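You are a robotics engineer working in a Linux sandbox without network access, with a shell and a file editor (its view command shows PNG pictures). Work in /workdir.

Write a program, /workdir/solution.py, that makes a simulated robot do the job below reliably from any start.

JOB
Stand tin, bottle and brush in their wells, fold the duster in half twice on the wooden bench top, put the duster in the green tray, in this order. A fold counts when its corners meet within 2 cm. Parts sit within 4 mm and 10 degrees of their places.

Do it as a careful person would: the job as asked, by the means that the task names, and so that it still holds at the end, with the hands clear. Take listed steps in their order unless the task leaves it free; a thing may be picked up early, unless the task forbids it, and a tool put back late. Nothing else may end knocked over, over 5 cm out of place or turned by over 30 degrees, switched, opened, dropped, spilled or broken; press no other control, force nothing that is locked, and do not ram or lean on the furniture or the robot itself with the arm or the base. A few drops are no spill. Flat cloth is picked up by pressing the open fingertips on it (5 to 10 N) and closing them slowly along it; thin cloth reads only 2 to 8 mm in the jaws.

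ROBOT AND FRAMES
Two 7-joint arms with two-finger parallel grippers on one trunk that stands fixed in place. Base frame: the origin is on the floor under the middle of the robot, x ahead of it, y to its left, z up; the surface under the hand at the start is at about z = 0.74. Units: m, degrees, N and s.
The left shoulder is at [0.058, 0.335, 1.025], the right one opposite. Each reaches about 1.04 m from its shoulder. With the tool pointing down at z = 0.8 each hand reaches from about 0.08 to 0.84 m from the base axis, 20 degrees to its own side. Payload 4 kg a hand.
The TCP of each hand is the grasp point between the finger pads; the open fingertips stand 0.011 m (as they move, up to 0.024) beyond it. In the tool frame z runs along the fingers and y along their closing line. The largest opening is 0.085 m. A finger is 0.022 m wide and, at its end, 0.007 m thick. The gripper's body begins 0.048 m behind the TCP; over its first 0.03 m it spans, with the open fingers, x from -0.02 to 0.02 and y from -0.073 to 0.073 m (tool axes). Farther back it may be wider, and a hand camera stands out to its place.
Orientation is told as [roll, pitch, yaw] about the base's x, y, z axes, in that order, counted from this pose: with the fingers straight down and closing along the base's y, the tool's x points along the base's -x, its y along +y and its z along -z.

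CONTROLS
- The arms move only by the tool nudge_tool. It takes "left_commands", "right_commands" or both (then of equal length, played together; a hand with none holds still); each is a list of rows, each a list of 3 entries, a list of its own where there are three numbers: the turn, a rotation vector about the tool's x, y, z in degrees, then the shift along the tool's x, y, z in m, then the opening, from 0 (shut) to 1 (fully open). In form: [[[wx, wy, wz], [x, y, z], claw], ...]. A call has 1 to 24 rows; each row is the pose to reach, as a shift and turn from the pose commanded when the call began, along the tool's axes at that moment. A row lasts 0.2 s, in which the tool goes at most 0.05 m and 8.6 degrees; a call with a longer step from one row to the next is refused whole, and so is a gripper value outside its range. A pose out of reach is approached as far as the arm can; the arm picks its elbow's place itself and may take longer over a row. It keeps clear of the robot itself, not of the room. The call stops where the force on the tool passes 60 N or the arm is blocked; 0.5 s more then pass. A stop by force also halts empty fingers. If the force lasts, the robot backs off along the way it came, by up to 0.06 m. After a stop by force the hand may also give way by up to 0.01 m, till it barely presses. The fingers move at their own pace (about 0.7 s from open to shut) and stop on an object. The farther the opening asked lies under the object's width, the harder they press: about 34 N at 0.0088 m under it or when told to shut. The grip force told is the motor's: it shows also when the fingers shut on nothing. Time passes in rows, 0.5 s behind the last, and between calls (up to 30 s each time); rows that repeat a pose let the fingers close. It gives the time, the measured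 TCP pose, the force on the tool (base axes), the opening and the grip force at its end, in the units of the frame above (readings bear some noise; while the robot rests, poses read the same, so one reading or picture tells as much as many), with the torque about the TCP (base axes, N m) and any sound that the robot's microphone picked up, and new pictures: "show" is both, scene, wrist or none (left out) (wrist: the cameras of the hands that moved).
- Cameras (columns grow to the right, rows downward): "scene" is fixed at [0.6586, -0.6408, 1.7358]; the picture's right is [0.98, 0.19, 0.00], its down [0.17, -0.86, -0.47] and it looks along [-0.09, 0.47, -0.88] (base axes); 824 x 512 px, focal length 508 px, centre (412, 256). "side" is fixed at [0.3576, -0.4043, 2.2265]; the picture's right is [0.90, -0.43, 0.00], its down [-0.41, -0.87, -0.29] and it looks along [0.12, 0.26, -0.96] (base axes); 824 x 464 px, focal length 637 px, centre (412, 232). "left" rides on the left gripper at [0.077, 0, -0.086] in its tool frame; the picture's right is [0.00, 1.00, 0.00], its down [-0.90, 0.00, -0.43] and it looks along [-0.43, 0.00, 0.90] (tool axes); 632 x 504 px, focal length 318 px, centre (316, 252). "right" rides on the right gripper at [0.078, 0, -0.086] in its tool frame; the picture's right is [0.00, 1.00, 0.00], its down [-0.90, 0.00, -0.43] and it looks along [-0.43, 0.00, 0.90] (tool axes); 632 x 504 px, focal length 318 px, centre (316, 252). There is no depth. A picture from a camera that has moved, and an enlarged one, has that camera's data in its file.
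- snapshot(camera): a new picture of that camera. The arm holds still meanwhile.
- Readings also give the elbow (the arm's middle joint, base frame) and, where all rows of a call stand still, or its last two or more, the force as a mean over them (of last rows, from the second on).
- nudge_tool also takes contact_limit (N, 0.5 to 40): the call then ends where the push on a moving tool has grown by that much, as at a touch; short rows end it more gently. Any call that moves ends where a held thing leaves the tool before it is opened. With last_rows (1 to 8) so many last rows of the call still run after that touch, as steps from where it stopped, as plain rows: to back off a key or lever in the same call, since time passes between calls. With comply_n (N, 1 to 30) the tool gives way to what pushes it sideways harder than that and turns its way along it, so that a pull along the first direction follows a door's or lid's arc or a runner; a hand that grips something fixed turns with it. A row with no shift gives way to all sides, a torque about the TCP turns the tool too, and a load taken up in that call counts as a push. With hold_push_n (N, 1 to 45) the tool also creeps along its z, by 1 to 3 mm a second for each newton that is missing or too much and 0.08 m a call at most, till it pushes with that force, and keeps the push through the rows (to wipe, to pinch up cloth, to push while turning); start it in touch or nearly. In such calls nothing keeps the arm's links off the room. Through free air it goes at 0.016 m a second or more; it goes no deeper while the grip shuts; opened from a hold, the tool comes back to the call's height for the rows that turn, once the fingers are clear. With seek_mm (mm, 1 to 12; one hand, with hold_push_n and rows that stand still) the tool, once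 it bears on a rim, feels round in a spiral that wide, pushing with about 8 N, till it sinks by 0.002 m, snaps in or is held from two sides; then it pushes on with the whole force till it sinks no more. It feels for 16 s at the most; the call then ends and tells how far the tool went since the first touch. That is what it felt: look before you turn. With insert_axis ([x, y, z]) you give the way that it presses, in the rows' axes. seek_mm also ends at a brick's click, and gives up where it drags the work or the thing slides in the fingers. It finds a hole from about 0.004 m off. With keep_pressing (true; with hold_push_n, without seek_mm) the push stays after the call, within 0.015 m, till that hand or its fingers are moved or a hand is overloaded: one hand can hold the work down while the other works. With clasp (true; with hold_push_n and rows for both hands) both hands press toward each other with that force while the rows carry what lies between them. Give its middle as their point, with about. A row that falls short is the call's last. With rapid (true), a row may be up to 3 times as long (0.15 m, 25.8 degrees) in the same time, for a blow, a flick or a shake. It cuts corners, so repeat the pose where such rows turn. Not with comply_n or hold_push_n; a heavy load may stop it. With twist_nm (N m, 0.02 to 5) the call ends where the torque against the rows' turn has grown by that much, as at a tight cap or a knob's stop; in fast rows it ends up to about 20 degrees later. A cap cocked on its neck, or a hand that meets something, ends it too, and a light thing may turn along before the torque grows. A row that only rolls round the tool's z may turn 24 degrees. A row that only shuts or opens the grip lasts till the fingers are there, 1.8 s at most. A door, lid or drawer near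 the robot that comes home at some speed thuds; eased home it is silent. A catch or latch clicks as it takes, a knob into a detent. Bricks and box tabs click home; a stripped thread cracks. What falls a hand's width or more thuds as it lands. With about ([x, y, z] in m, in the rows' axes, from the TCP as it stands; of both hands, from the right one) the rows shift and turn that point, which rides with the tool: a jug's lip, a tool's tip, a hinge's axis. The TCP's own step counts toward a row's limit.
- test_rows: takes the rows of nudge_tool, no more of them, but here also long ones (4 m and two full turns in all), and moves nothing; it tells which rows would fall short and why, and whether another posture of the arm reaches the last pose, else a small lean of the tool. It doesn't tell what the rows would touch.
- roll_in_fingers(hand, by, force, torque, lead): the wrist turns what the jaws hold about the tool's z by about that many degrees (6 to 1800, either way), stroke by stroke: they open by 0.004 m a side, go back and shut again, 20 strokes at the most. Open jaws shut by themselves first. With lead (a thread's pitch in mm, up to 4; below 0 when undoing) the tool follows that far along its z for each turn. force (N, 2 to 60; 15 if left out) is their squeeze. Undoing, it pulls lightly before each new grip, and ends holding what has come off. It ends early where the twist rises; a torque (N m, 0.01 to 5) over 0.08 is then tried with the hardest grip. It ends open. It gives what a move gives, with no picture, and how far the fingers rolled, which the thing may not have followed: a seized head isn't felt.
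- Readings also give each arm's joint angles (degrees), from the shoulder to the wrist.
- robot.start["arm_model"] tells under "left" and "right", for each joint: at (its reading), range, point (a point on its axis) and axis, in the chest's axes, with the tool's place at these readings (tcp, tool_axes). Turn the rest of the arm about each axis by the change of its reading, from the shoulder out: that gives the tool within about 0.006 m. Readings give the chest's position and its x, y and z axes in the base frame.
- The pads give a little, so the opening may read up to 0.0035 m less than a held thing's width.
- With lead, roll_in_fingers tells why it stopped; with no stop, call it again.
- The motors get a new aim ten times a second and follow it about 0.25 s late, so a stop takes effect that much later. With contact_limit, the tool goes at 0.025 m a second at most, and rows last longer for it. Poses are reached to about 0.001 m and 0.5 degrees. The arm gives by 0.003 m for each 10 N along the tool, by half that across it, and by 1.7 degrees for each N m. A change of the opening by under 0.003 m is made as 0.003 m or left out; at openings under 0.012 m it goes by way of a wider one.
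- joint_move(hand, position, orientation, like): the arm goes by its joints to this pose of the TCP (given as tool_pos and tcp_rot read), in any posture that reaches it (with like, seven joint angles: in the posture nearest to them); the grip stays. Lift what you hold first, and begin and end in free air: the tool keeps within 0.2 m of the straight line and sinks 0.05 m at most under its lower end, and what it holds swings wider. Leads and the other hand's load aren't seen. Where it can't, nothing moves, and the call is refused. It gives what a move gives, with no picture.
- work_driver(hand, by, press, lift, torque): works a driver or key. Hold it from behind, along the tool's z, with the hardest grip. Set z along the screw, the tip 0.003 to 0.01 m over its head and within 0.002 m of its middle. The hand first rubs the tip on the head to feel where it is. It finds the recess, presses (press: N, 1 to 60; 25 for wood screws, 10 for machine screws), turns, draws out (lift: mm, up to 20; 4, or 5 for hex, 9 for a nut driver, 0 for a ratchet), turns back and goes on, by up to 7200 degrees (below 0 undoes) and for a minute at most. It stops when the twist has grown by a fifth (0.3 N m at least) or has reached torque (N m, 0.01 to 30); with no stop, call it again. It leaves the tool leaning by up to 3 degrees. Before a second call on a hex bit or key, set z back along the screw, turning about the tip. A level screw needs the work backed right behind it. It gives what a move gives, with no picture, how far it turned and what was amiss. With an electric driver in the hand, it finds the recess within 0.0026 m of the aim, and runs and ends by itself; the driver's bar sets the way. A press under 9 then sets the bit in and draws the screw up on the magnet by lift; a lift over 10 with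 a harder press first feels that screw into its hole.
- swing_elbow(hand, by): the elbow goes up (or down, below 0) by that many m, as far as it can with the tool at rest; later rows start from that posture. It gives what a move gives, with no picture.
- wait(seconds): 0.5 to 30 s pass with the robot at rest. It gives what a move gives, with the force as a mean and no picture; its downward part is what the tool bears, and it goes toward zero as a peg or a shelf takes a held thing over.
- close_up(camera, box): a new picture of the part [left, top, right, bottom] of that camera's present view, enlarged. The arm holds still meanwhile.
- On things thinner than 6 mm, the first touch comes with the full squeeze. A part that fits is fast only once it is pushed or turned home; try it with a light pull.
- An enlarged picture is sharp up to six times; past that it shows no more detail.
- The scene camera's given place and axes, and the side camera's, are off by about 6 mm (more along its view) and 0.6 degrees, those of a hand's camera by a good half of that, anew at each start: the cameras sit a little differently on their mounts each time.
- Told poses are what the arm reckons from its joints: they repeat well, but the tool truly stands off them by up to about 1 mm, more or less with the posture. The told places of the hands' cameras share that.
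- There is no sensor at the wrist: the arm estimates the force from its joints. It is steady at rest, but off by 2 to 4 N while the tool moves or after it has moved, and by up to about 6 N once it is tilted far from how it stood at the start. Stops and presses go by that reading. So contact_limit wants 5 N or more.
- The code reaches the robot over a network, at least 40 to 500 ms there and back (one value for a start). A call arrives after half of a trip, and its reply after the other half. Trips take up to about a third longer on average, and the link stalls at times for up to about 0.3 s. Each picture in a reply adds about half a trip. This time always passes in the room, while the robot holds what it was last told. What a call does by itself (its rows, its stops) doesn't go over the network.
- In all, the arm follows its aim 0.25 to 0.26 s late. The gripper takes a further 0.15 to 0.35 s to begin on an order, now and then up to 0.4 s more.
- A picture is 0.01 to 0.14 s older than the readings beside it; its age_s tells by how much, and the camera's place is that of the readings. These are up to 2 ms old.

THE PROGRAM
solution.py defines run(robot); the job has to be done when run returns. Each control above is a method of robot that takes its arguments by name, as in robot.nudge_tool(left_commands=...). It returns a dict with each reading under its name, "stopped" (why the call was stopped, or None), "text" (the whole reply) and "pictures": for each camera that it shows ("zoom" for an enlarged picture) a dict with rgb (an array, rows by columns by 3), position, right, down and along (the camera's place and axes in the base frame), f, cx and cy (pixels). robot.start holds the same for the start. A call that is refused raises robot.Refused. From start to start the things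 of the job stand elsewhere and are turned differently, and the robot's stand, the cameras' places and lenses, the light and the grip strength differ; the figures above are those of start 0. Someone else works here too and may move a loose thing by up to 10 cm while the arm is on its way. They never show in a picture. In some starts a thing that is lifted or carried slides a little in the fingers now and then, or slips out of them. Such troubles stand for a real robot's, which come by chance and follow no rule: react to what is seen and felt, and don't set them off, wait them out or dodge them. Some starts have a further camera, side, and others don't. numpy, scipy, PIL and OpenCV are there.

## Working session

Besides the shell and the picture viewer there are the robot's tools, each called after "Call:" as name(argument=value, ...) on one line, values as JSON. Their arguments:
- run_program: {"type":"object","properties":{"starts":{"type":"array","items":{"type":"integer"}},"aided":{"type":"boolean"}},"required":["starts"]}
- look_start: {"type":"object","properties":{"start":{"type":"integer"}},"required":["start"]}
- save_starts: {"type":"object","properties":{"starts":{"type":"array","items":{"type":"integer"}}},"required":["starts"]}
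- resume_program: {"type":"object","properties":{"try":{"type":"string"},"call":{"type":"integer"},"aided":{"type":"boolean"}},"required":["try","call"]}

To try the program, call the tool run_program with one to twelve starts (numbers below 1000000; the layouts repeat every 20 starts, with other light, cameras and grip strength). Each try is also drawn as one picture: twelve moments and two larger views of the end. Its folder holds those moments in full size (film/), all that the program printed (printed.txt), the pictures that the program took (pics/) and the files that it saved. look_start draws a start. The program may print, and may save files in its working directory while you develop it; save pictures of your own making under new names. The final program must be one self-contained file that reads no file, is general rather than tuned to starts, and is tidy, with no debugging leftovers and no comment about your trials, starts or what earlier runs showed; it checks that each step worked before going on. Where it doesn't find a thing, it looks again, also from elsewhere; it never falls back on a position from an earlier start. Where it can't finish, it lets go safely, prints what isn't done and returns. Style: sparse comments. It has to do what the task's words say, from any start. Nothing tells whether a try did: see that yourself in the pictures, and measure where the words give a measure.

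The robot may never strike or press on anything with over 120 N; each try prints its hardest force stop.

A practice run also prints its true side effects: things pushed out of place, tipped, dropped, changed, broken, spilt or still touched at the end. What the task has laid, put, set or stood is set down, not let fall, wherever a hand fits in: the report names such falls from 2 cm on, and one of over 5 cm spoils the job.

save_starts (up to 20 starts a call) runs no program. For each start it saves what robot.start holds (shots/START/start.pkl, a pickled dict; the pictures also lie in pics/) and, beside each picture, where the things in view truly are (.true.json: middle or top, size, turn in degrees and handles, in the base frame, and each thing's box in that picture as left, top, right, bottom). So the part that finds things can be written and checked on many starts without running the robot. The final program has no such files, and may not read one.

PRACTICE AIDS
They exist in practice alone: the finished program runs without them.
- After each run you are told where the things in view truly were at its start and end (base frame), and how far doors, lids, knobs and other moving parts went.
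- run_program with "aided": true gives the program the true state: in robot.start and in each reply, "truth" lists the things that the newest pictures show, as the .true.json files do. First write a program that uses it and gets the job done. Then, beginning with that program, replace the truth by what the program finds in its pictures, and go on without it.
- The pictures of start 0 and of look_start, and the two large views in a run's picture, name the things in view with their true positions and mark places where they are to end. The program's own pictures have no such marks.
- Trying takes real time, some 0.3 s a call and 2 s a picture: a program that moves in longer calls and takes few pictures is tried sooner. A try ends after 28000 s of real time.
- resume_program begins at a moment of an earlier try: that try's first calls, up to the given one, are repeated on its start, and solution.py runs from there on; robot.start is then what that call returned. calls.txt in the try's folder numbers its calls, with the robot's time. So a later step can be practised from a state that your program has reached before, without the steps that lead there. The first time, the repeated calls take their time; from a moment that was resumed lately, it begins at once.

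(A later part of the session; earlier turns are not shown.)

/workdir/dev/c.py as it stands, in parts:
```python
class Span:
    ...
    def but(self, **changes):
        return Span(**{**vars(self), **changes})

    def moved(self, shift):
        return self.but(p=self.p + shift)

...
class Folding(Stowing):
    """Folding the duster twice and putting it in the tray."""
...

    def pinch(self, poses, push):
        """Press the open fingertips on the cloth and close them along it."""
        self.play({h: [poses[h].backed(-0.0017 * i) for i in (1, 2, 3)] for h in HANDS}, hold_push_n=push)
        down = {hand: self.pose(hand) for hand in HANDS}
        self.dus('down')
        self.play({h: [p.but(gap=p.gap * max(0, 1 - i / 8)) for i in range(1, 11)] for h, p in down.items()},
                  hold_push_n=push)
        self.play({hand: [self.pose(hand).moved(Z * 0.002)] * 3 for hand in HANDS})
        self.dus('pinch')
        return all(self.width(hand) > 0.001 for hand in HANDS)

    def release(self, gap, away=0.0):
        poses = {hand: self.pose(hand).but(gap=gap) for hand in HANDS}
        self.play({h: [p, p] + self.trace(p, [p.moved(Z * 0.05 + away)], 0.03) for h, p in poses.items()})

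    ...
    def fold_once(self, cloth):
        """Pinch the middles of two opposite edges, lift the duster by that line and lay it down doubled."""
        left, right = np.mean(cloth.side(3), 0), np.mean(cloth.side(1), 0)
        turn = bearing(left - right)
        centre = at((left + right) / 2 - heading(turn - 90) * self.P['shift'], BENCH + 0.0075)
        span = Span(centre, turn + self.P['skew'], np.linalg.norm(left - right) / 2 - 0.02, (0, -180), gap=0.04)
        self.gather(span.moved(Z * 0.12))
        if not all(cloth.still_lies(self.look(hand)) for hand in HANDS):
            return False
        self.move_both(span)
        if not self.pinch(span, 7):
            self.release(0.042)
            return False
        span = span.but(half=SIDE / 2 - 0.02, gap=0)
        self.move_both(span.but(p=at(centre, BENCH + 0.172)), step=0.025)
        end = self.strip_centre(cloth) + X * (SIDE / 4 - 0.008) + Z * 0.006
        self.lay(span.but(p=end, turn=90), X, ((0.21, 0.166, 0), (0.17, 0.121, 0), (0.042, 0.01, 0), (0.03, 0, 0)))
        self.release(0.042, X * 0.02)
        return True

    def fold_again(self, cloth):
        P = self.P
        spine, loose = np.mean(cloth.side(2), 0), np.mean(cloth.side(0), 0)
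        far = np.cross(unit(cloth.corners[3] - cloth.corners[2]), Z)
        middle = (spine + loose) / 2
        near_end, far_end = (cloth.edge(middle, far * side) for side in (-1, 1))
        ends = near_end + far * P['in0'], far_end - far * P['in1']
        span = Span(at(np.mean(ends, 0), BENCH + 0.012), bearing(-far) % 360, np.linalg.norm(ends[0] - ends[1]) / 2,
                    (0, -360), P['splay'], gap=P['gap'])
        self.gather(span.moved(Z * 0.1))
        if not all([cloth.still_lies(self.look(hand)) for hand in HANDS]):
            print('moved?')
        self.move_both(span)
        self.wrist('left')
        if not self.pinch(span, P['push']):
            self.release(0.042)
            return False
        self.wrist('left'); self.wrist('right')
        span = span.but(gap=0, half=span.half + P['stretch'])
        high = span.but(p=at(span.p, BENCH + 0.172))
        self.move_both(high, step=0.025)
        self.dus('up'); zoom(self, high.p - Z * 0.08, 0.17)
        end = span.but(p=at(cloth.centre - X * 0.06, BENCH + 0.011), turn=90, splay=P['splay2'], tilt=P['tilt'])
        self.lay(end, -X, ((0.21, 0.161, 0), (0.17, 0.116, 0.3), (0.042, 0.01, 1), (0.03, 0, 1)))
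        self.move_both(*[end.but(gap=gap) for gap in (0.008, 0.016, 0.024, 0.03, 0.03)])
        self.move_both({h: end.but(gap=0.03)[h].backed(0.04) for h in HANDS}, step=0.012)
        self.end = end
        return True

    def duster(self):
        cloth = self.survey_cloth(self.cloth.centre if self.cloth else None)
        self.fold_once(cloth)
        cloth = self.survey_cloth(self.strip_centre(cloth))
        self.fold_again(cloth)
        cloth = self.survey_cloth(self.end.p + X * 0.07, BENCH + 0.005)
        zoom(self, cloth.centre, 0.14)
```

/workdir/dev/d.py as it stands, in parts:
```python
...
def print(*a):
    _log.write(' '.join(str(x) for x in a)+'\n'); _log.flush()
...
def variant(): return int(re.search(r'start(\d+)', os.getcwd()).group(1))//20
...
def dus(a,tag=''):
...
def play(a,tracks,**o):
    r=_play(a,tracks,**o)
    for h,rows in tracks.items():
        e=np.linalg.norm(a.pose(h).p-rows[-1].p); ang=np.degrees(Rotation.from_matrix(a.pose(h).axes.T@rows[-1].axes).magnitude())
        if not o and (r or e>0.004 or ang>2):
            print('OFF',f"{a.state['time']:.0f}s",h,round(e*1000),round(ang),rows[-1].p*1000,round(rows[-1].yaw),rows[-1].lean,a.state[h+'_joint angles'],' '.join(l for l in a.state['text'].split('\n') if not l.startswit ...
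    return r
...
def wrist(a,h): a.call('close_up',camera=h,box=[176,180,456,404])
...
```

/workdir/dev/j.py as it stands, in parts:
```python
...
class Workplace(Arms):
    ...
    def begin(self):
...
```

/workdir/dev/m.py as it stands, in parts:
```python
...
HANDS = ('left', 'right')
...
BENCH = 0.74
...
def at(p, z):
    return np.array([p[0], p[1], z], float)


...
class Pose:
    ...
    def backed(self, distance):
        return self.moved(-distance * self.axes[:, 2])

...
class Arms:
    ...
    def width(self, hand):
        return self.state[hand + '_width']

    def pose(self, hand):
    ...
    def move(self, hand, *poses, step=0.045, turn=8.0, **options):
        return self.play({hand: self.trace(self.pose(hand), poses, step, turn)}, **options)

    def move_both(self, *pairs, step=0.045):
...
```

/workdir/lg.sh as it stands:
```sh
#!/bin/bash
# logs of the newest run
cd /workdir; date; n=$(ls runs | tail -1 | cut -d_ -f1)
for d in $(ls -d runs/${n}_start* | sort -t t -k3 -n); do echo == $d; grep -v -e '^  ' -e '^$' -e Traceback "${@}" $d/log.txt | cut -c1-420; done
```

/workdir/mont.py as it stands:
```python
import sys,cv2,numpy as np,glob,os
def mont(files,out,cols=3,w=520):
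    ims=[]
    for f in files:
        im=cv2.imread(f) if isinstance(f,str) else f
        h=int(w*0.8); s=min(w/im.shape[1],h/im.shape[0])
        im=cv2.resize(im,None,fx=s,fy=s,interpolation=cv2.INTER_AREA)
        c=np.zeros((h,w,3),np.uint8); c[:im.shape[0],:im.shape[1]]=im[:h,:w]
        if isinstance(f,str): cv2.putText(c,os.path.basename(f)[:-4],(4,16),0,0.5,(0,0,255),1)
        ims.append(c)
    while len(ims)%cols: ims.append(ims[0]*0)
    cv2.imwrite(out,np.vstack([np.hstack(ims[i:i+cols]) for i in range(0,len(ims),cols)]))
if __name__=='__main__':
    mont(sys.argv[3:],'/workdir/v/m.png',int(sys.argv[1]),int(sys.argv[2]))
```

```bash
cd /workdir; ./lg.sh | cut -c1-330; F=""; for s in 12 32 52 72; do F="$F $(ls runs/026_start$s/pics/*zoom*.png)"; done; python3 mont.py 5 330 $F
```

```text
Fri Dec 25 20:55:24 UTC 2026
== runs/026_start12
{'shift': 0.0075, 'skew': 0, 'in0': 0.013, 'in1': 0.012, 'splay': (25, 0), 'gap': 0.05, 'push': 8, 'stretch': 0.0, 'splay2': (20, 10), 'tilt': 40}
13s seen [322.1 309.6] 0.95 yaw5 top23
24s down w40.8/40.8 z1.2 1.4
33s pinch w2.1/6.3
38s hang w2.1/2.4 top184 0-3(0 16 28) 1-2(-8 13 1)
42s laid None w2.1/2.4
48s seen [161.7 326.6] 0.94 yaw3 top18 0-3(22 15 2) 1-2(-2 14 2)
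58s down w51.3/50.1 z5.4 1.9
67s pinch w3.6/5.7
OFF 69s right 4 0 [542.2  61.4 936.3] -177 [-0.  0.  0.] [40.0, 48.1, 2.2, 53.5, -1.4, 78.7, -35.0] left joints allow a turn about the tool's z of: [290.0, -160.0] right joints allow a turn about the tool's z of: [150.0, -230.0]
69s up w3.6/2.4 top185 MAX 64 0-3(20 6 -11) 1-2(3 -27 16) 3-2(15 7 -12)
73s hang w3.6/2.4 top190 MAX 54 0-3(-1 -23 -10) 1-2(-22 -11 9) 3-2(10 -17 -14)
OFF 77s left 67 4 [401.1 137.7 768.3] 90 [ 40. -20.   0.] [18.2, 42.1, -5.6, 144.8, 2.0, -47.7, 67.1] left hand out of reach, approached as far as the arm can: row 12 (row 12: joint 4 at its end (1 is at the shoulder); short by 0.005 m and 1.0 degrees) left joints allow a turn about the tool's z of: [120.0, -350.0] right joints 
OFF 77s right 62 3 [400.9  -5.1 769.3] -270 [40. 10.  0.] [68.1, 42.7, 22.1, 126.2, -28.5, -19.0, -115.7] left hand out of reach, approached as far as the arm can: row 12 (row 12: joint 4 at its end (1 is at the shoulder); short by 0.005 m and 1.0 degrees) left joints allow a turn about the tool's z of: [120.0, -350.0] right joi
77s laid None w3.3/2.4
OFF 79s left 51 3 [413.1 139.2 777.2] 90 [ 40. -20.   0.] [12.6, 43.5, -13.4, 145.2, -3.7, -49.4, 74.5] left hand out of reach, approached as far as the arm can: row 1 (row 1: joint 4 at its end (1 is at the shoulder); short by 0.03 m and 2.0 degrees) left joints allow a turn about the tool's z of: [110.0, -350.0] right joints a
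OFF 79s right 19 2 [412.8  -5.9 778.4] -270 [40. 10.  0.] [72.2, 44.5, 21.2, 129.9, -31.9, -24.8, -117.9] left hand out of reach, approached as far as the arm can: row 1 (row 1: joint 4 at its end (1 is at the shoulder); short by 0.03 m and 2.0 degrees) left joints allow a turn about the tool's z of: [110.0, -350.0] right joints
OFF 80s left 75 3 [387.9 151.8 805.6] 90 [ 40. -20.   0.] [5.8, 45.2, -22.9, 145.0, -10.4, -50.0, 83.3] left hand out of reach, approached as far as the arm can: row 1 (row 1: joint 4 at its end (1 is at the shoulder); short by 0.01 m and 0.0 degrees) left joints allow a turn about the tool's z of: [100.0, -350.0] right joints a
OFF 80s right 44 2 [387.2 -12.3 808.4] -270 [40. 10.  0.] [73.2, 43.8, 21.6, 130.8, -32.6, -24.7, -117.8] left hand out of reach, approached as far as the arm can: row 1 (row 1: joint 4 at its end (1 is at the shoulder); short by 0.01 m and 0.0 degrees) left joints allow a turn about the tool's z of: [100.0, -350.0] right joints
unwind right [73.2, 43.8, 21.6, 130.8, -32.6, -24.7, -117.8]
unwind left [5.9, 45.2, -22.9, 145.0, -10.4, -50.0, 83.3]
100s seen [176.8 173.5] 0.86 yaw-5 top32 MAX 77 0-3(16 -25 -1) 1-2(-32 -4 0) 3-2(18 -18 1)
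== runs/026_start32
{'shift': 0.0075, 'skew': 0, 'in0': 0.013, 'in1': 0.012, 'splay': (25, 0), 'gap': 0.07, 'push': 8, 'stretch': 0.0, 'splay2': (20, 10), 'tilt': 40}
15s seen [322.  309.2] 0.95 yaw6 top23
26s down w40.9/40.3 z1.5 1.2
32s pinch w2.0/2.0
OFF 34s right 4 0 [556.5 -71.7 936.3] -84 [0. 0. 0.] [12.6, 42.4, -29.2, 70.6, 20.2, 72.2, 54.8] left joints allow a turn about the tool's z of: [160.0, -300.0] right joints allow a turn about the tool's z of: [280.0, -140.0]
37s hang w2.0/2.0 top175 0-3(-1 18 32) 1-2(-6 17 1)
40s laid None w2.3/2.0
48s seen [168.2 332.7] 0.89 yaw0 top25 0-3(29 20 0) 1-2(-3 19 1)
58s down w72.4/70.4 z5.7 2.4
67s pinch w3.2/3.2
OFF 69s right 5 0 [539.8  50.9 936.3] -179 [-0.  0.  0.] [32.8, 47.4, -12.9, 56.3, 9.5, 77.4, -43.3] left joints allow a turn about the tool's z of: [280.0, -160.0] right joints allow a turn about the tool's z of: [150.0, -240.0]
69s up w2.9/3.2 top197 MAX 48 0-3(24 11 -10) 1-2(3 -4 19) 3-2(0 26 16)
73s hang w2.9/3.2 top201 MAX 47 0-3(10 -25 -8) 1-2(-2 -12 14) 3-2(24 -8 8)
OFF 78s left 60 3 [399.1 126.3 768.3] 90 [ 40. -20.   0.] [-2.1, 52.0, -38.8, 144.9, -22.5, -56.4, 98.1] left hand out of reach, approached as far as the arm can: row 13 (row 13: joint 4 at its end (1 is at the shoulder); short by 0.019 m and 3.0 degrees) left joints allow a turn about the tool's z of: [80.0, -340.0] right joint
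OFF 78s right 44 0 [398.9 -16.1 769.3] -270 [40. 10.  0.] [76.7, 47.6, 29.6, 131.2, -17.9, -25.6, -133.4] left hand out of reach, approached as far as the arm can: row 13 (row 13: joint 4 at its end (1 is at the shoulder); short by 0.019 m and 3.0 degrees) left joints allow a turn about the tool's z of: [80.0, -340.0] right join
78s laid None w2.9/3.2
OFF 79s left 46 3 [411.1 127.9 777.2] 90 [ 40. -20.   0.] [-6.7, 55.8, -46.6, 144.9, -27.9, -60.0, 105.6] left hand out of reach, approached as far as the arm can: row 1 (row 1: joint 4 at its end (1 is at the shoulder); short by 0.027 m and 2.0 degrees) left joints allow a turn about the tool's z of: [70.0, -340.0] right joints
OFF 79s right 11 0 [410.8 -16.9 778.4] -270 [40. 10.  0.] [79.6, 48.4, 29.3, 133.7, -20.5, -28.1, -134.2] left hand out of reach, approached as far as the arm can: row 1 (row 1: joint 4 at its end (1 is at the shoulder); short by 0.027 m and 2.0 degrees) left joints allow a turn about the tool's z of: [70.0, -340.0] right joints
OFF 80s left 71 3 [385.9 140.5 805.6] 90 [ 40. -20.   0.] [-14.2, 66.1, -61.1, 144.8, -36.2, -69.2, 120.4] left hand out of reach, approached as far as the arm can: row 1 (row 1: joint 4 at its end (1 is at the shoulder); short by 0.011 m and 1.0 degrees) left joints allow a turn about the tool's z of: [60.0, -340.0] right joint
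OFF 80s right 41 0 [385.2 -23.3 808.4] -270 [40. 10.  0.] [81.0, 47.5, 30.0, 134.5, -21.3, -27.4, -133.8] left hand out of reach, approached as far as the arm can: row 1 (row 1: joint 4 at its end (1 is at the shoulder); short by 0.011 m and 1.0 degrees) left joints allow a turn about the tool's z of: [60.0, -340.0] right joints
unwind right [81.0, 47.5, 30.0, 134.5, -21.3, -27.4, -133.8]
unwind left [-14.2, 66.1, -61.1, 144.8, -36.2, -69.2, 120.3]
104s seen [165.7 170.6] 0.91 yaw-8 top30 MAX 46 0-3(1 -28 11) 1-2(1 -11 2) 3-2(26 -6 3)
== runs/026_start52
{'shift': 0.01, 'skew': 0, 'in0': 0.014, 'in1': 0.012, 'splay': (25, 0), 'gap': 0.05, 'push': 8, 'stretch': 0.0, 'splay2': (20, 10), 'tilt': 40}
14s seen [322.7 309.9] 0.95 yaw5 top23
26s down w40.8/40.8 z1.1 0.9
36s pinch w5.2/2.3
40s hang w2.1/2.3 top185 0-3(-30 4 31) 1-2(-4 1 32)
44s laid None w2.1/2.3
51s seen [172.1 318.1] 0.98 yaw-0 top9 0-3(24 3 1) 1-2(30 0 2)
62s down w52.0/50.7 z4.3 1.5
73s pinch w7.5/3.6
OFF 76s left 84 0 [397.7  62.5 934. ] 180 [25. -0.  0.] [52.7, 25.7, 1.2, 124.6, 55.7, 22.8, -102.5] left joints allow a turn about the tool's z of: [300.0, -180.0] right joints allow a turn about the tool's z of: [150.0, -240.0] stopped in row 4 (left hand): the held thing left the tool; the commanded pose is now the measured o
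OFF 76s right 90 0 [553.1  62.2 936.3] -180 [0. 0. 0.] [34.4, 54.1, -9.7, 58.4, 8.7, 68.0, -43.2] left joints allow a turn about the tool's z of: [300.0, -180.0] right joints allow a turn about the tool's z of: [150.0, -240.0] stopped in row 4 (left hand): the held thing left the tool; the commanded pose is now the measured one
76s up w0.0/3.6 top98 0-3(27 5 2) 1-2(34 -4 1)
80s hang w0.0/3.6 top191 MAX 61 0-3(19 -11 7) 1-2(22 17 6) 3-2(3 61 0)
OFF 84s left 67 4 [404.4 143.5 768.3] 90 [ 40. -20.   0.] [22.4, 41.6, 2.2, 144.9, 8.4, -47.7, 61.0] left hand out of reach, approached as far as the arm can: row 12 (row 12: joint 4 at its end (1 is at the shoulder); short by 0.005 m and 1.0 degrees) left joints allow a turn about the tool's z of: [120.0, -350.0] right joints a
OFF 84s right 61 3 [404.1 -13.2 769.3] -270 [40. 10.  0.] [70.7, 43.4, 27.6, 127.4, -15.6, -18.6, -128.4] left hand out of reach, approached as far as the arm can: row 12 (row 12: joint 4 at its end (1 is at the shoulder); short by 0.005 m and 1.0 degrees) left joints allow a turn about the tool's z of: [120.0, -350.0] right joi
84s laid None w0.0/3.6
OFF 86s left 52 4 [416.3 145.  777.2] 90 [ 40. -20.   0.] [16.4, 42.2, -5.9, 144.8, 3.1, -47.6, 68.1] left hand out of reach, approached as far as the arm can: row 1 (row 1: joint 4 at its end (1 is at the shoulder); short by 0.031 m and 2.0 degrees) left joints allow a turn about the tool's z of: [120.0, -350.0] right joints al
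OFF 86s right 19 2 [416.1 -14.  778.4] -270 [40. 10.  0.] [75.5, 45.5, 27.8, 131.0, -19.8, -23.4, -130.0] left hand out of reach, approached as far as the arm can: row 1 (row 1: joint 4 at its end (1 is at the shoulder); short by 0.031 m and 2.0 degrees) left joints allow a turn about the tool's z of: [120.0, -350.0] right joint
OFF 88s left 75 4 [391.2 157.6 805.6] 90 [ 40. -20.   0.] [9.3, 43.3, -15.5, 144.8, -3.7, -47.7, 77.0] left hand out of reach, approached as far as the arm can: row 1 (row 1: joint 4 at its end (1 is at the shoulder); short by 0.01 m and 1.0 degrees) left joints allow a turn about the tool's z of: [110.0, -350.0] right joints al
OFF 88s right 44 1 [390.5 -20.4 808.4] -270 [40. 10.  0.] [77.1, 45.2, 28.5, 132.1, -20.9, -24.0, -130.0] left hand out of reach, approached as far as the arm can: row 1 (row 1: joint 4 at its end (1 is at the shoulder); short by 0.01 m and 1.0 degrees) left joints allow a turn about the tool's z of: [110.0, -350.0] right joints
unwind right [77.1, 45.2, 28.5, 132.1, -20.9, -24.0, -130.0]
unwind left [9.3, 43.3, -15.5, 144.7, -3.7, -47.7, 77.0]
107s seen [171.5 132.6] 0.79 yaw-11 top40 MAX 80 0-3(9 -11 0) 1-2(10 24 1) 3-2(-10 79 1)
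== runs/026_start72
{'shift': 0.005, 'skew': 0, 'in0': 0.011, 'in1': 0.012, 'splay': (25, 0), 'gap': 0.05, 'push': 8, 'stretch': 0.0, 'splay2': (20, 10), 'tilt': 40}
13s seen [322.8 310.2] 0.95 yaw5 top23
24s down w40.7/40.0 z1.3 1.3
31s pinch w2.1/2.3
35s hang w2.1/2.3 top184 0-3(0 21 31) 1-2(-10 17 0)
39s laid None w2.1/2.3
46s seen [159.2 333. ] 0.94 yaw4 top18 0-3(30 21 1) 1-2(-4 19 1)
55s down w51.3/49.9 z5.6 2.0
59s pinch w3.7/4.4
OFF 62s right 4 1 [542.9  61.3 936.3] -177 [0. 0. 0.] [37.4, 48.5, -4.1, 52.9, 3.1, 79.1, -37.0] left joints allow a turn about the tool's z of: [280.0, -160.0] right joints allow a turn about the tool's z of: [150.0, -230.0]
62s up w3.2/4.4 top189 MAX 63 0-3(25 22 -10) 1-2(-6 -22 23) 3-2(-8 2 -3)
66s hang w3.2/4.4 top191 MAX 65 0-3(33 -33 -4) 1-2(-9 3 19) 3-2(9 4 -2)
OFF 69s left 65 4 [401.3 141.5 768.3] 90 [ 40. -20.   0.] [10.7, 42.9, -14.8, 144.7, -4.1, -47.0, 76.2] left hand out of reach, approached as far as the arm can: row 12 (row 12: joint 4 at its end (1 is at the shoulder); short by 0.005 m and 1.0 degrees) left joints allow a turn about the tool's z of: [110.0, -350.0] right joint
OFF 69s right 62 3 [401.1  -2.5 769.3] -270 [40. 10.  0.] [71.1, 43.3, 26.2, 126.1, -22.5, -17.6, -123.3] left hand out of reach, approached as far as the arm can: row 12 (row 12: joint 4 at its end (1 is at the shoulder); short by 0.005 m and 1.0 degrees) left joints allow a turn about the tool's z of: [110.0, -350.0] right joi
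69s laid None w3.2/3.9
OFF 70s left 51 4 [413.3 143.  777.2] 90 [ 40. -20.   0.] [4.6, 45.1, -23.3, 144.9, -10.4, -49.1, 84.3] left hand out of reach, approached as far as the arm can: row 1 (row 1: joint 4 at its end (1 is at the shoulder); short by 0.03 m and 2.0 degrees) left joints allow a turn about the tool's z of: [100.0, -350.0] right joints a
OFF 70s right 19 2 [413.   -3.3 778.4] -270 [40. 10.  0.] [76.3, 45.5, 26.6, 129.6, -26.6, -22.1, -124.6] left hand out of reach, approached as far as the arm can: row 1 (row 1: joint 4 at its end (1 is at the shoulder); short by 0.03 m and 2.0 degrees) left joints allow a turn about the tool's z of: [100.0, -350.0] right joints
OFF 72s left 74 4 [388.1 155.6 805.6] 90 [ 40. -20.   0.] [-1.9, 47.9, -32.9, 144.9, -17.3, -51.2, 93.6] left hand out of reach, approached as far as the arm can: row 1 (row 1: joint 4 at its end (1 is at the shoulder); short by 0.01 m and 1.0 degrees) left joints allow a turn about the tool's z of: [80.0, -350.0] right joints a
OFF 72s right 44 2 [387.4  -9.7 808.4] -270 [40. 10.  0.] [77.6, 44.9, 27.1, 130.3, -27.3, -22.0, -124.5] left hand out of reach, approached as far as the arm can: row 1 (row 1: joint 4 at its end (1 is at the shoulder); short by 0.01 m and 1.0 degrees) left joints allow a turn about the tool's z of: [80.0, -350.0] right joints 
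unwind right [77.6, 44.9, 27.1, 130.3, -27.3, -22.0, -124.5]
unwind left [-1.9, 47.9, -32.9, 144.9, -17.3, -51.2, 93.6]
90s seen [176.2 158.3] 0.92 yaw-5 top23 MAX 56 0-3(15 -25 1) 1-2(-28 7 0) 3-2(3 1 2)
== runs/026_start92
{'shift': 0.0075, 'skew': 0, 'in0': 0.013, 'in1': 0.012, 'splay': (20, 8), 'gap': 0.05, 'push': 8, 'stretch': 0.0, 'splay2': (20, 10), 'tilt': 0}
14s seen [322.3 308.8] 0.95 yaw5 top23
27s down w40.8/40.0 z1.4 1.3
37s pinch w2.0/4.0
OFF 39s left 97 0 [527.3 202.  936.3] 96 [0. 0. 0.] [0.8, 39.7, -23.3, 94.6, 19.3, 49.7, 51.9] left joints allow a turn about the tool's z of: [160.0, -290.0] right joints allow a turn about the tool's z of: [280.0, -140.0] stopped in row 4 (right hand): the held thing left the tool; the commanded pose is now the measured one
OFF 39s right 99 0 [557.6 -71.3 936.3] -84 [0. 0. 0.] [14.1, 48.4, -25.3, 77.3, 21.6, 59.2, 53.3] left joints allow a turn about the tool's z of: [160.0, -290.0] right joints allow a turn about the tool's z of: [280.0, -140.0] stopped in row 4 (right hand): the held thing left the tool; the commanded pose is now the measured one
42s hang w2.0/0.0 top176 0-3(-17 17 47) 1-2(-215 -189 -1)
46s laid None w2.0/0.0
53s seen [248.1 275.1] 0.70 yaw-40 top45 0-3(43 25 -10) 1-2(-253 -151 0)
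64s down w51.6/50.8 z4.2 2.7
74s pinch w2.4/8.0
OFF 77s right 5 0 [534.6  76.6 936. ] -223 [-5.9  5.4  0. ] [36.8, 50.0, 1.1, 50.6, -9.0, 81.4, -77.4] left joints allow a turn about the tool's z of: [230.0, -220.0] right joints allow a turn about the tool's z of: [110.0, -280.0]
77s up w2.4/2.4 top180
80s hang w2.4/2.4 top185
84s laid None w2.4/2.4
94s seen [162.9 332.7] 0.67 yaw0 top67
== runs/026_start112
{'shift': 0.0, 'skew': 0, 'in0': 0.009, 'in1': 0.012, 'splay': (25, 0), 'gap': 0.06, 'push': 8, 'stretch': 0.0, 'splay2': (20, 10), 'tilt': 40}
15s seen [323.3 309.9] 0.95 yaw5 top23
29s down w40.8/40.0 z1.2 1.5
39s pinch w2.7/2.5
44s hang w2.7/2.5 top187 0-3(-14 6 -1) 1-2(-12 2 0)
49s laid None w2.7/2.5
56s seen [158.9 320.1] 0.98 yaw-0 top13 0-3(-6 4 1) 1-2(-6 3 1)
69s down w60.7/60.7 z6.4 2.0
80s pinch w6.7/3.5
OFF 84s right 4 0 [553.7  65.1 936.3] -180 [0. 0. 0.] [35.1, 50.6, -9.5, 49.3, 7.4, 81.0, -42.4] left joints allow a turn about the tool's z of: [270.0, -170.0] right joints allow a turn about the tool's z of: [150.0, -240.0]
84s up w3.2/3.5 top195 MAX 56 0-3(-18 6 10) 1-2(-41 -18 34) 3-2(-24 3 22)
90s hang w2.7/3.5 top201 MAX 60 0-3(-2 19 11) 1-2(4 50 33) 3-2(10 27 21)
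OFF 93s left 58 3 [412.1 141.2 768.3] 90 [ 40. -20.   0.] [13.1, 44.5, -11.6, 144.8, -1.8, -50.2, 73.7] left hand out of reach, approached as far as the arm can: row 13 (row 13: joint 4 at its end (1 is at the shoulder); short by 0.017 m and 3.0 degrees) left joints allow a turn about the tool's z of: [110.0, -350.0] right joint
OFF 93s right 44 1 [411.8  -7.  769.3] -270 [40. 10.  0.] [75.1, 47.8, 29.0, 128.9, -18.5, -24.8, -131.9] left hand out of reach, approached as far as the arm can: row 13 (row 13: joint 4 at its end (1 is at the shoulder); short by 0.017 m and 3.0 degrees) left joints allow a turn about the tool's z of: [110.0, -350.0] right joi
93s laid None w2.7/3.5
OFF 95s left 43 3 [424.  142.7 777.2] 90 [ 40. -20.   0.] [1.6, 48.7, -27.6, 145.1, -12.7, -53.7, 88.7] left hand out of reach, approached as far as the arm can: row 1 (row 1: joint 4 at its end (1 is at the shoulder); short by 0.025 m and 1.0 degrees) left joints allow a turn about the tool's z of: [100.0, -350.0] right joints 
OFF 95s right 11 0 [423.8  -7.8 778.4] -270 [40. 10.  0.] [77.9, 48.3, 28.9, 131.0, -20.8, -25.8, -132.2] left hand out of reach, approached as far as the arm can: row 1 (row 1: joint 4 at its end (1 is at the shoulder); short by 0.025 m and 1.0 degrees) left joints allow a turn about the tool's z of: [100.0, -350.0] right joint
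OFF 97s left 69 3 [398.9 155.3 805.6] 90 [ 40. -20.   0.] [-5.2, 52.3, -38.0, 144.9, -20.0, -56.1, 99.0] left hand out of reach, approached as far as the arm can: row 1 (row 1: joint 4 at its end (1 is at the shoulder); short by 0.01 m and 0.0 degrees) left joints allow a turn about the tool's z of: [80.0, -350.0] right joints a
OFF 97s right 41 0 [398.2 -14.2 808.4] -270 [40. 10.  0.] [79.2, 47.4, 29.5, 131.7, -21.5, -25.2, -131.9] left hand out of reach, approached as far as the arm can: row 1 (row 1: joint 4 at its end (1 is at the shoulder); short by 0.01 m and 0.0 degrees) left joints allow a turn about the tool's z of: [80.0, -350.0] right joints 
unwind right [79.2, 47.4, 29.5, 131.7, -21.5, -25.2, -131.9]
unwind left [-5.2, 52.3, -37.9, 144.9, -20.0, -56.1, 98.9]
118s seen [182.7 172.6] 0.84 yaw-14 top27 MAX 64 0-3(-6 19 0) 1-2(-33 55 0) 3-2(-10 28 0)
```

View /workdir/v/m.png

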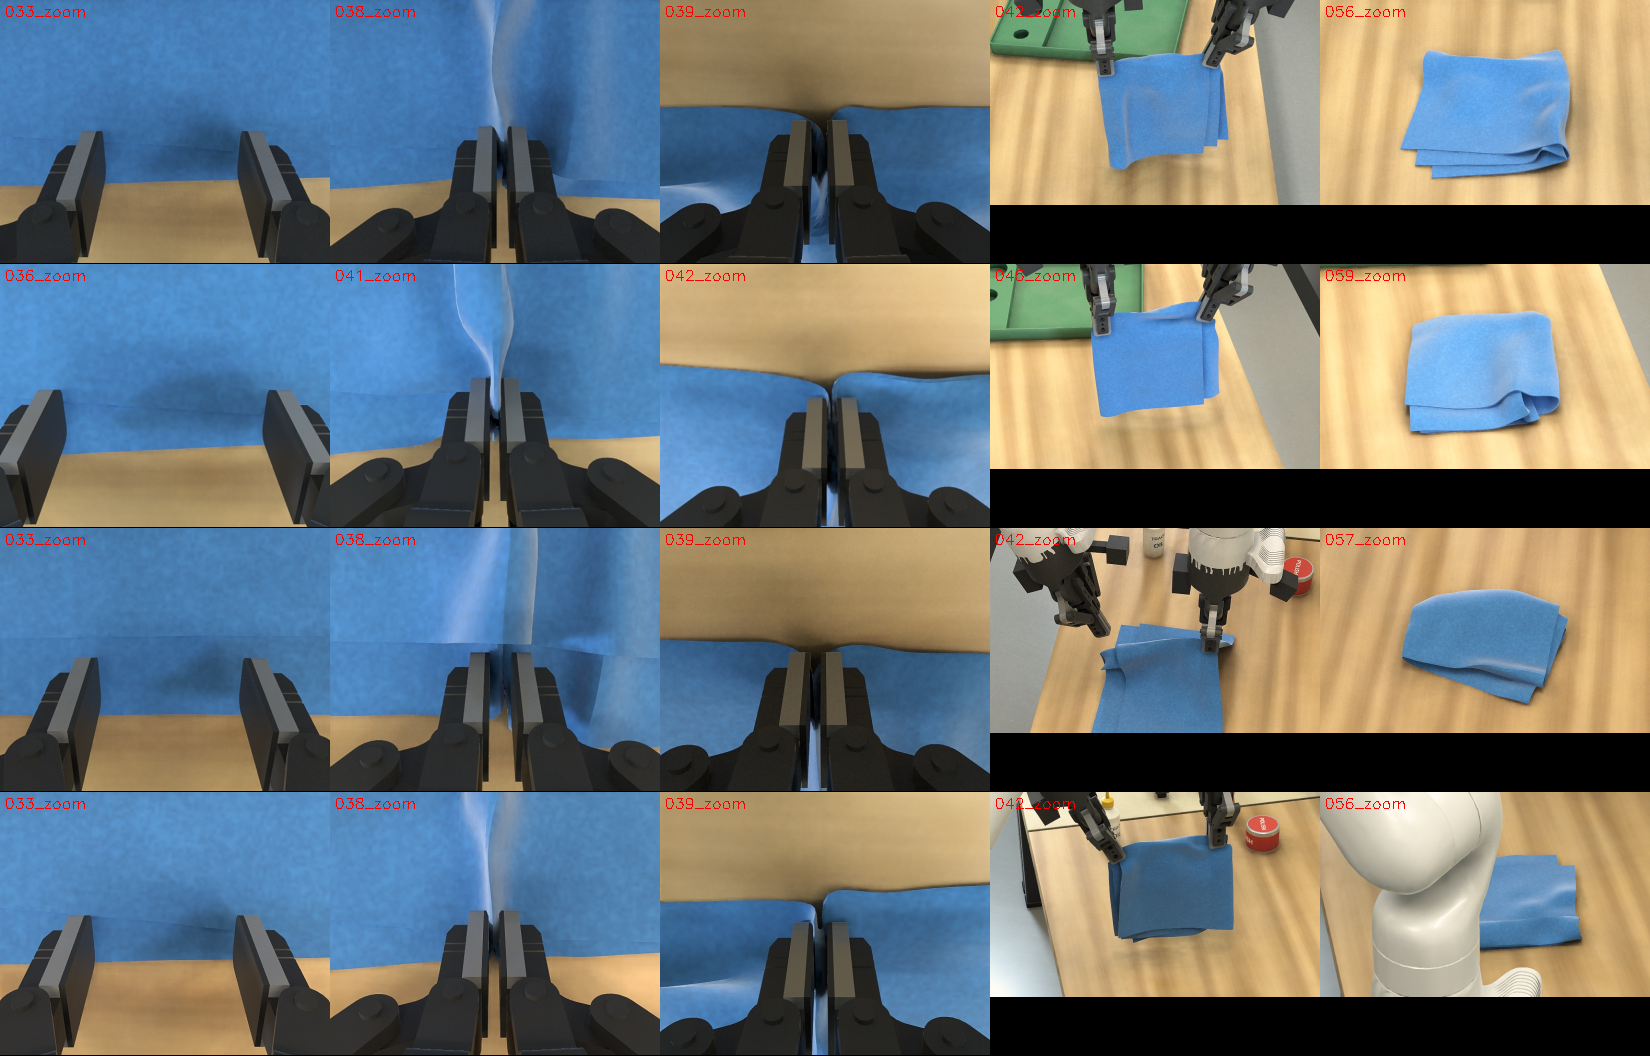

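```bash
cd /workdir; python3 - <<'E'
s=open('dev/c.py').read()
a=s.index('    def pinch('); b=s.index('    def release(')
s=s[:a]+'''    def press(self, span, push, hands=HANDS):
        self.play({h: [span[h].backed(-0.0017 * i) for i in (1, 2, 3)] for h in hands}, hold_push_n=push)
        self.dus('down')

    def pinch(self, span, push, hands=HANDS):
        """Press the open fingertips on the cloth and close them along it."""
        self.press(span, push, hands)
        self.play({h: [self.pose(h).but(gap=gap) for gap in np.linspace(span.gap, 0, 9)[1:]] for h in hands},
                  hold_push_n=push)
        self.play({h: [self.pose(h).moved(Z * 0.001 * i) for i in (1, 2, 3)] for h in hands})
        self.dus('pinch')
        return all(self.width(hand) > 0.001 for hand in hands)

'''+s[b:]
a=s.index("        self.move_both(span)\n        self.wrist('left')"); b=s.index("        span = span.but(gap=0, half=span.half + P['stretch'])")
s=s[:a]+'''        if P['mode'] == 'peel':
            start = span.moved(far * P['from'])
            self.move_both({'left': start['left'], 'right': span['right']})
            self.press(start, 6, ['left'])
            now = self.pose('left')
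            self.play({'left': [now.moved(far * d) for d in np.linspace(0, P['peel'], 6)[1:]]}, hold_push_n=6)
            self.move('left', self.pose('left').moved(Z * 0.007), span['left'], step=0.01)
            self.wrist('left')
            self.pinch(span, P['push'])
        if P['mode'] == 'tent':
            self.move_both({'left': span['left'].backed(0.04), 'right': span.but(gap=0.08)['right']})
            self.pinch(span.but(gap=0.08), P['push'], ['right'])
            self.move('right', self.pose('right').moved(Z * P['lift'] + far * P['pull']), step=0.01)
            self.wrist('left'); self.dus('up')
            span = span.moved(far * P['follow'])
            self.move('left', span['left'], step=0.02)
            self.pinch(span, P['push'], ['left'])
        if P['mode'] == 'rock':
            start = span.but(splay=(-6, 15)).moved(-far * 0.005)
            self.move_both({'left': start['left'], 'right': span.but(splay=(0, 15))['right'].backed(0.05)})
            self.press(start, 6, ['left'])
            now = self.pose('left')
            self.play({'left': [now.moved(far * d) for d in np.linspace(0, P['peel'], 6)[1:]]}, hold_push_n=6)
            self.move('left', span.moved(far * (P['peel'] - 0.012) - Z * 0.003)['left'], turn=5)
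            self.move('right', span['right'])
            self.wrist('left')
            self.pinch({'left': self.pose('left'), 'right': span['right']} and span.moved(far * (P['peel'] - 0.012) / 2).but(half=span.half - (P['peel'] - 0.012) / 2), P['push'])
        if P['mode'] == 'both':
            self.move_both(span); self.wrist('left')
            self.pinch(span, P['push'])
        self.wrist('left')
'''+s[b:]
s=s.replace("at(cloth.centre - X * 0.06, BENCH + 0.011), turn=90","np.array([0.48, 0.0, BENCH + 0.011]), turn=90")
s=s.replace("""        self.move_both({h: end.but(gap=0.03)[h].backed(0.04) for h in HANDS}, step=0.012)
""","""        self.move_both({h: end.but(gap=0.03)[h].backed(0.04) for h in HANDS}, step=0.012)
        self.move_both(end.but(gap=0.03, tilt=0, splay=(10, 10), half=0.12).moved(Z * 0.15))
""")
open('dev/c.py','w').write(s)
s=open('dev/d.py').read()
s=s.replace("if not o and (r or e>0.004 or ang>2)","if not o and (r or e>0.007 or ang>2.5)").replace("if not l.startswith(('left_','right_','time','chest')))[:400])","if not l.startswith(('left_','right_','time','chest')) and 'allow a turn' not in l)[:200])")
s=s.replace("""        elif D(0,3)<100: s+=f" 0-3{V(0,3)} 1-2{V(1,2)}\"""","""        elif D(0,3)<100: s+=f" 0-3{V(0,3)} 1-2{V(1,2)} len {D(0,1)} {D(3,2)}\"""")
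open('dev/d.py','w').write(s)
E
cat > dev/r5.py <<'E'
def run(robot):
    a=Folding(robot); k=variant()%6
    a.P=dict(shift=-0.002,skew=0,in0=0.016,in1=0.012,splay=(25,0),gap=0.065,push=8,stretch=0.0,splay2=(15,15),tilt=25,mode='peel',peel=0.018,lift=0.02,pull=0,follow=0); a.P['from']=0.004
    V=[{},dict(peel=0.028,in0=0.018,tilt=0),dict(mode='tent',in0=0.022,gap=0.07),dict(mode='tent',lift=0.05,pull=0.025,follow=0.02,in0=0.022,gap=0.07,tilt=0),dict(mode='rock',peel=0.018),dict(mode='tent',lift=0.07,pull=0.0,follow=0.01,in0=0.022,gap=0.07)][k]; a.P.update(V); print(V)
    try:
        a.begin()
        a.duster()
    except Exception: print(traceback.format_exc())
E
./mk.sh dev/m.py dev/v.py dev/f.py dev/j.py dev/c.py dev/d.py dev/r5.py
```

```text
(no output)
```

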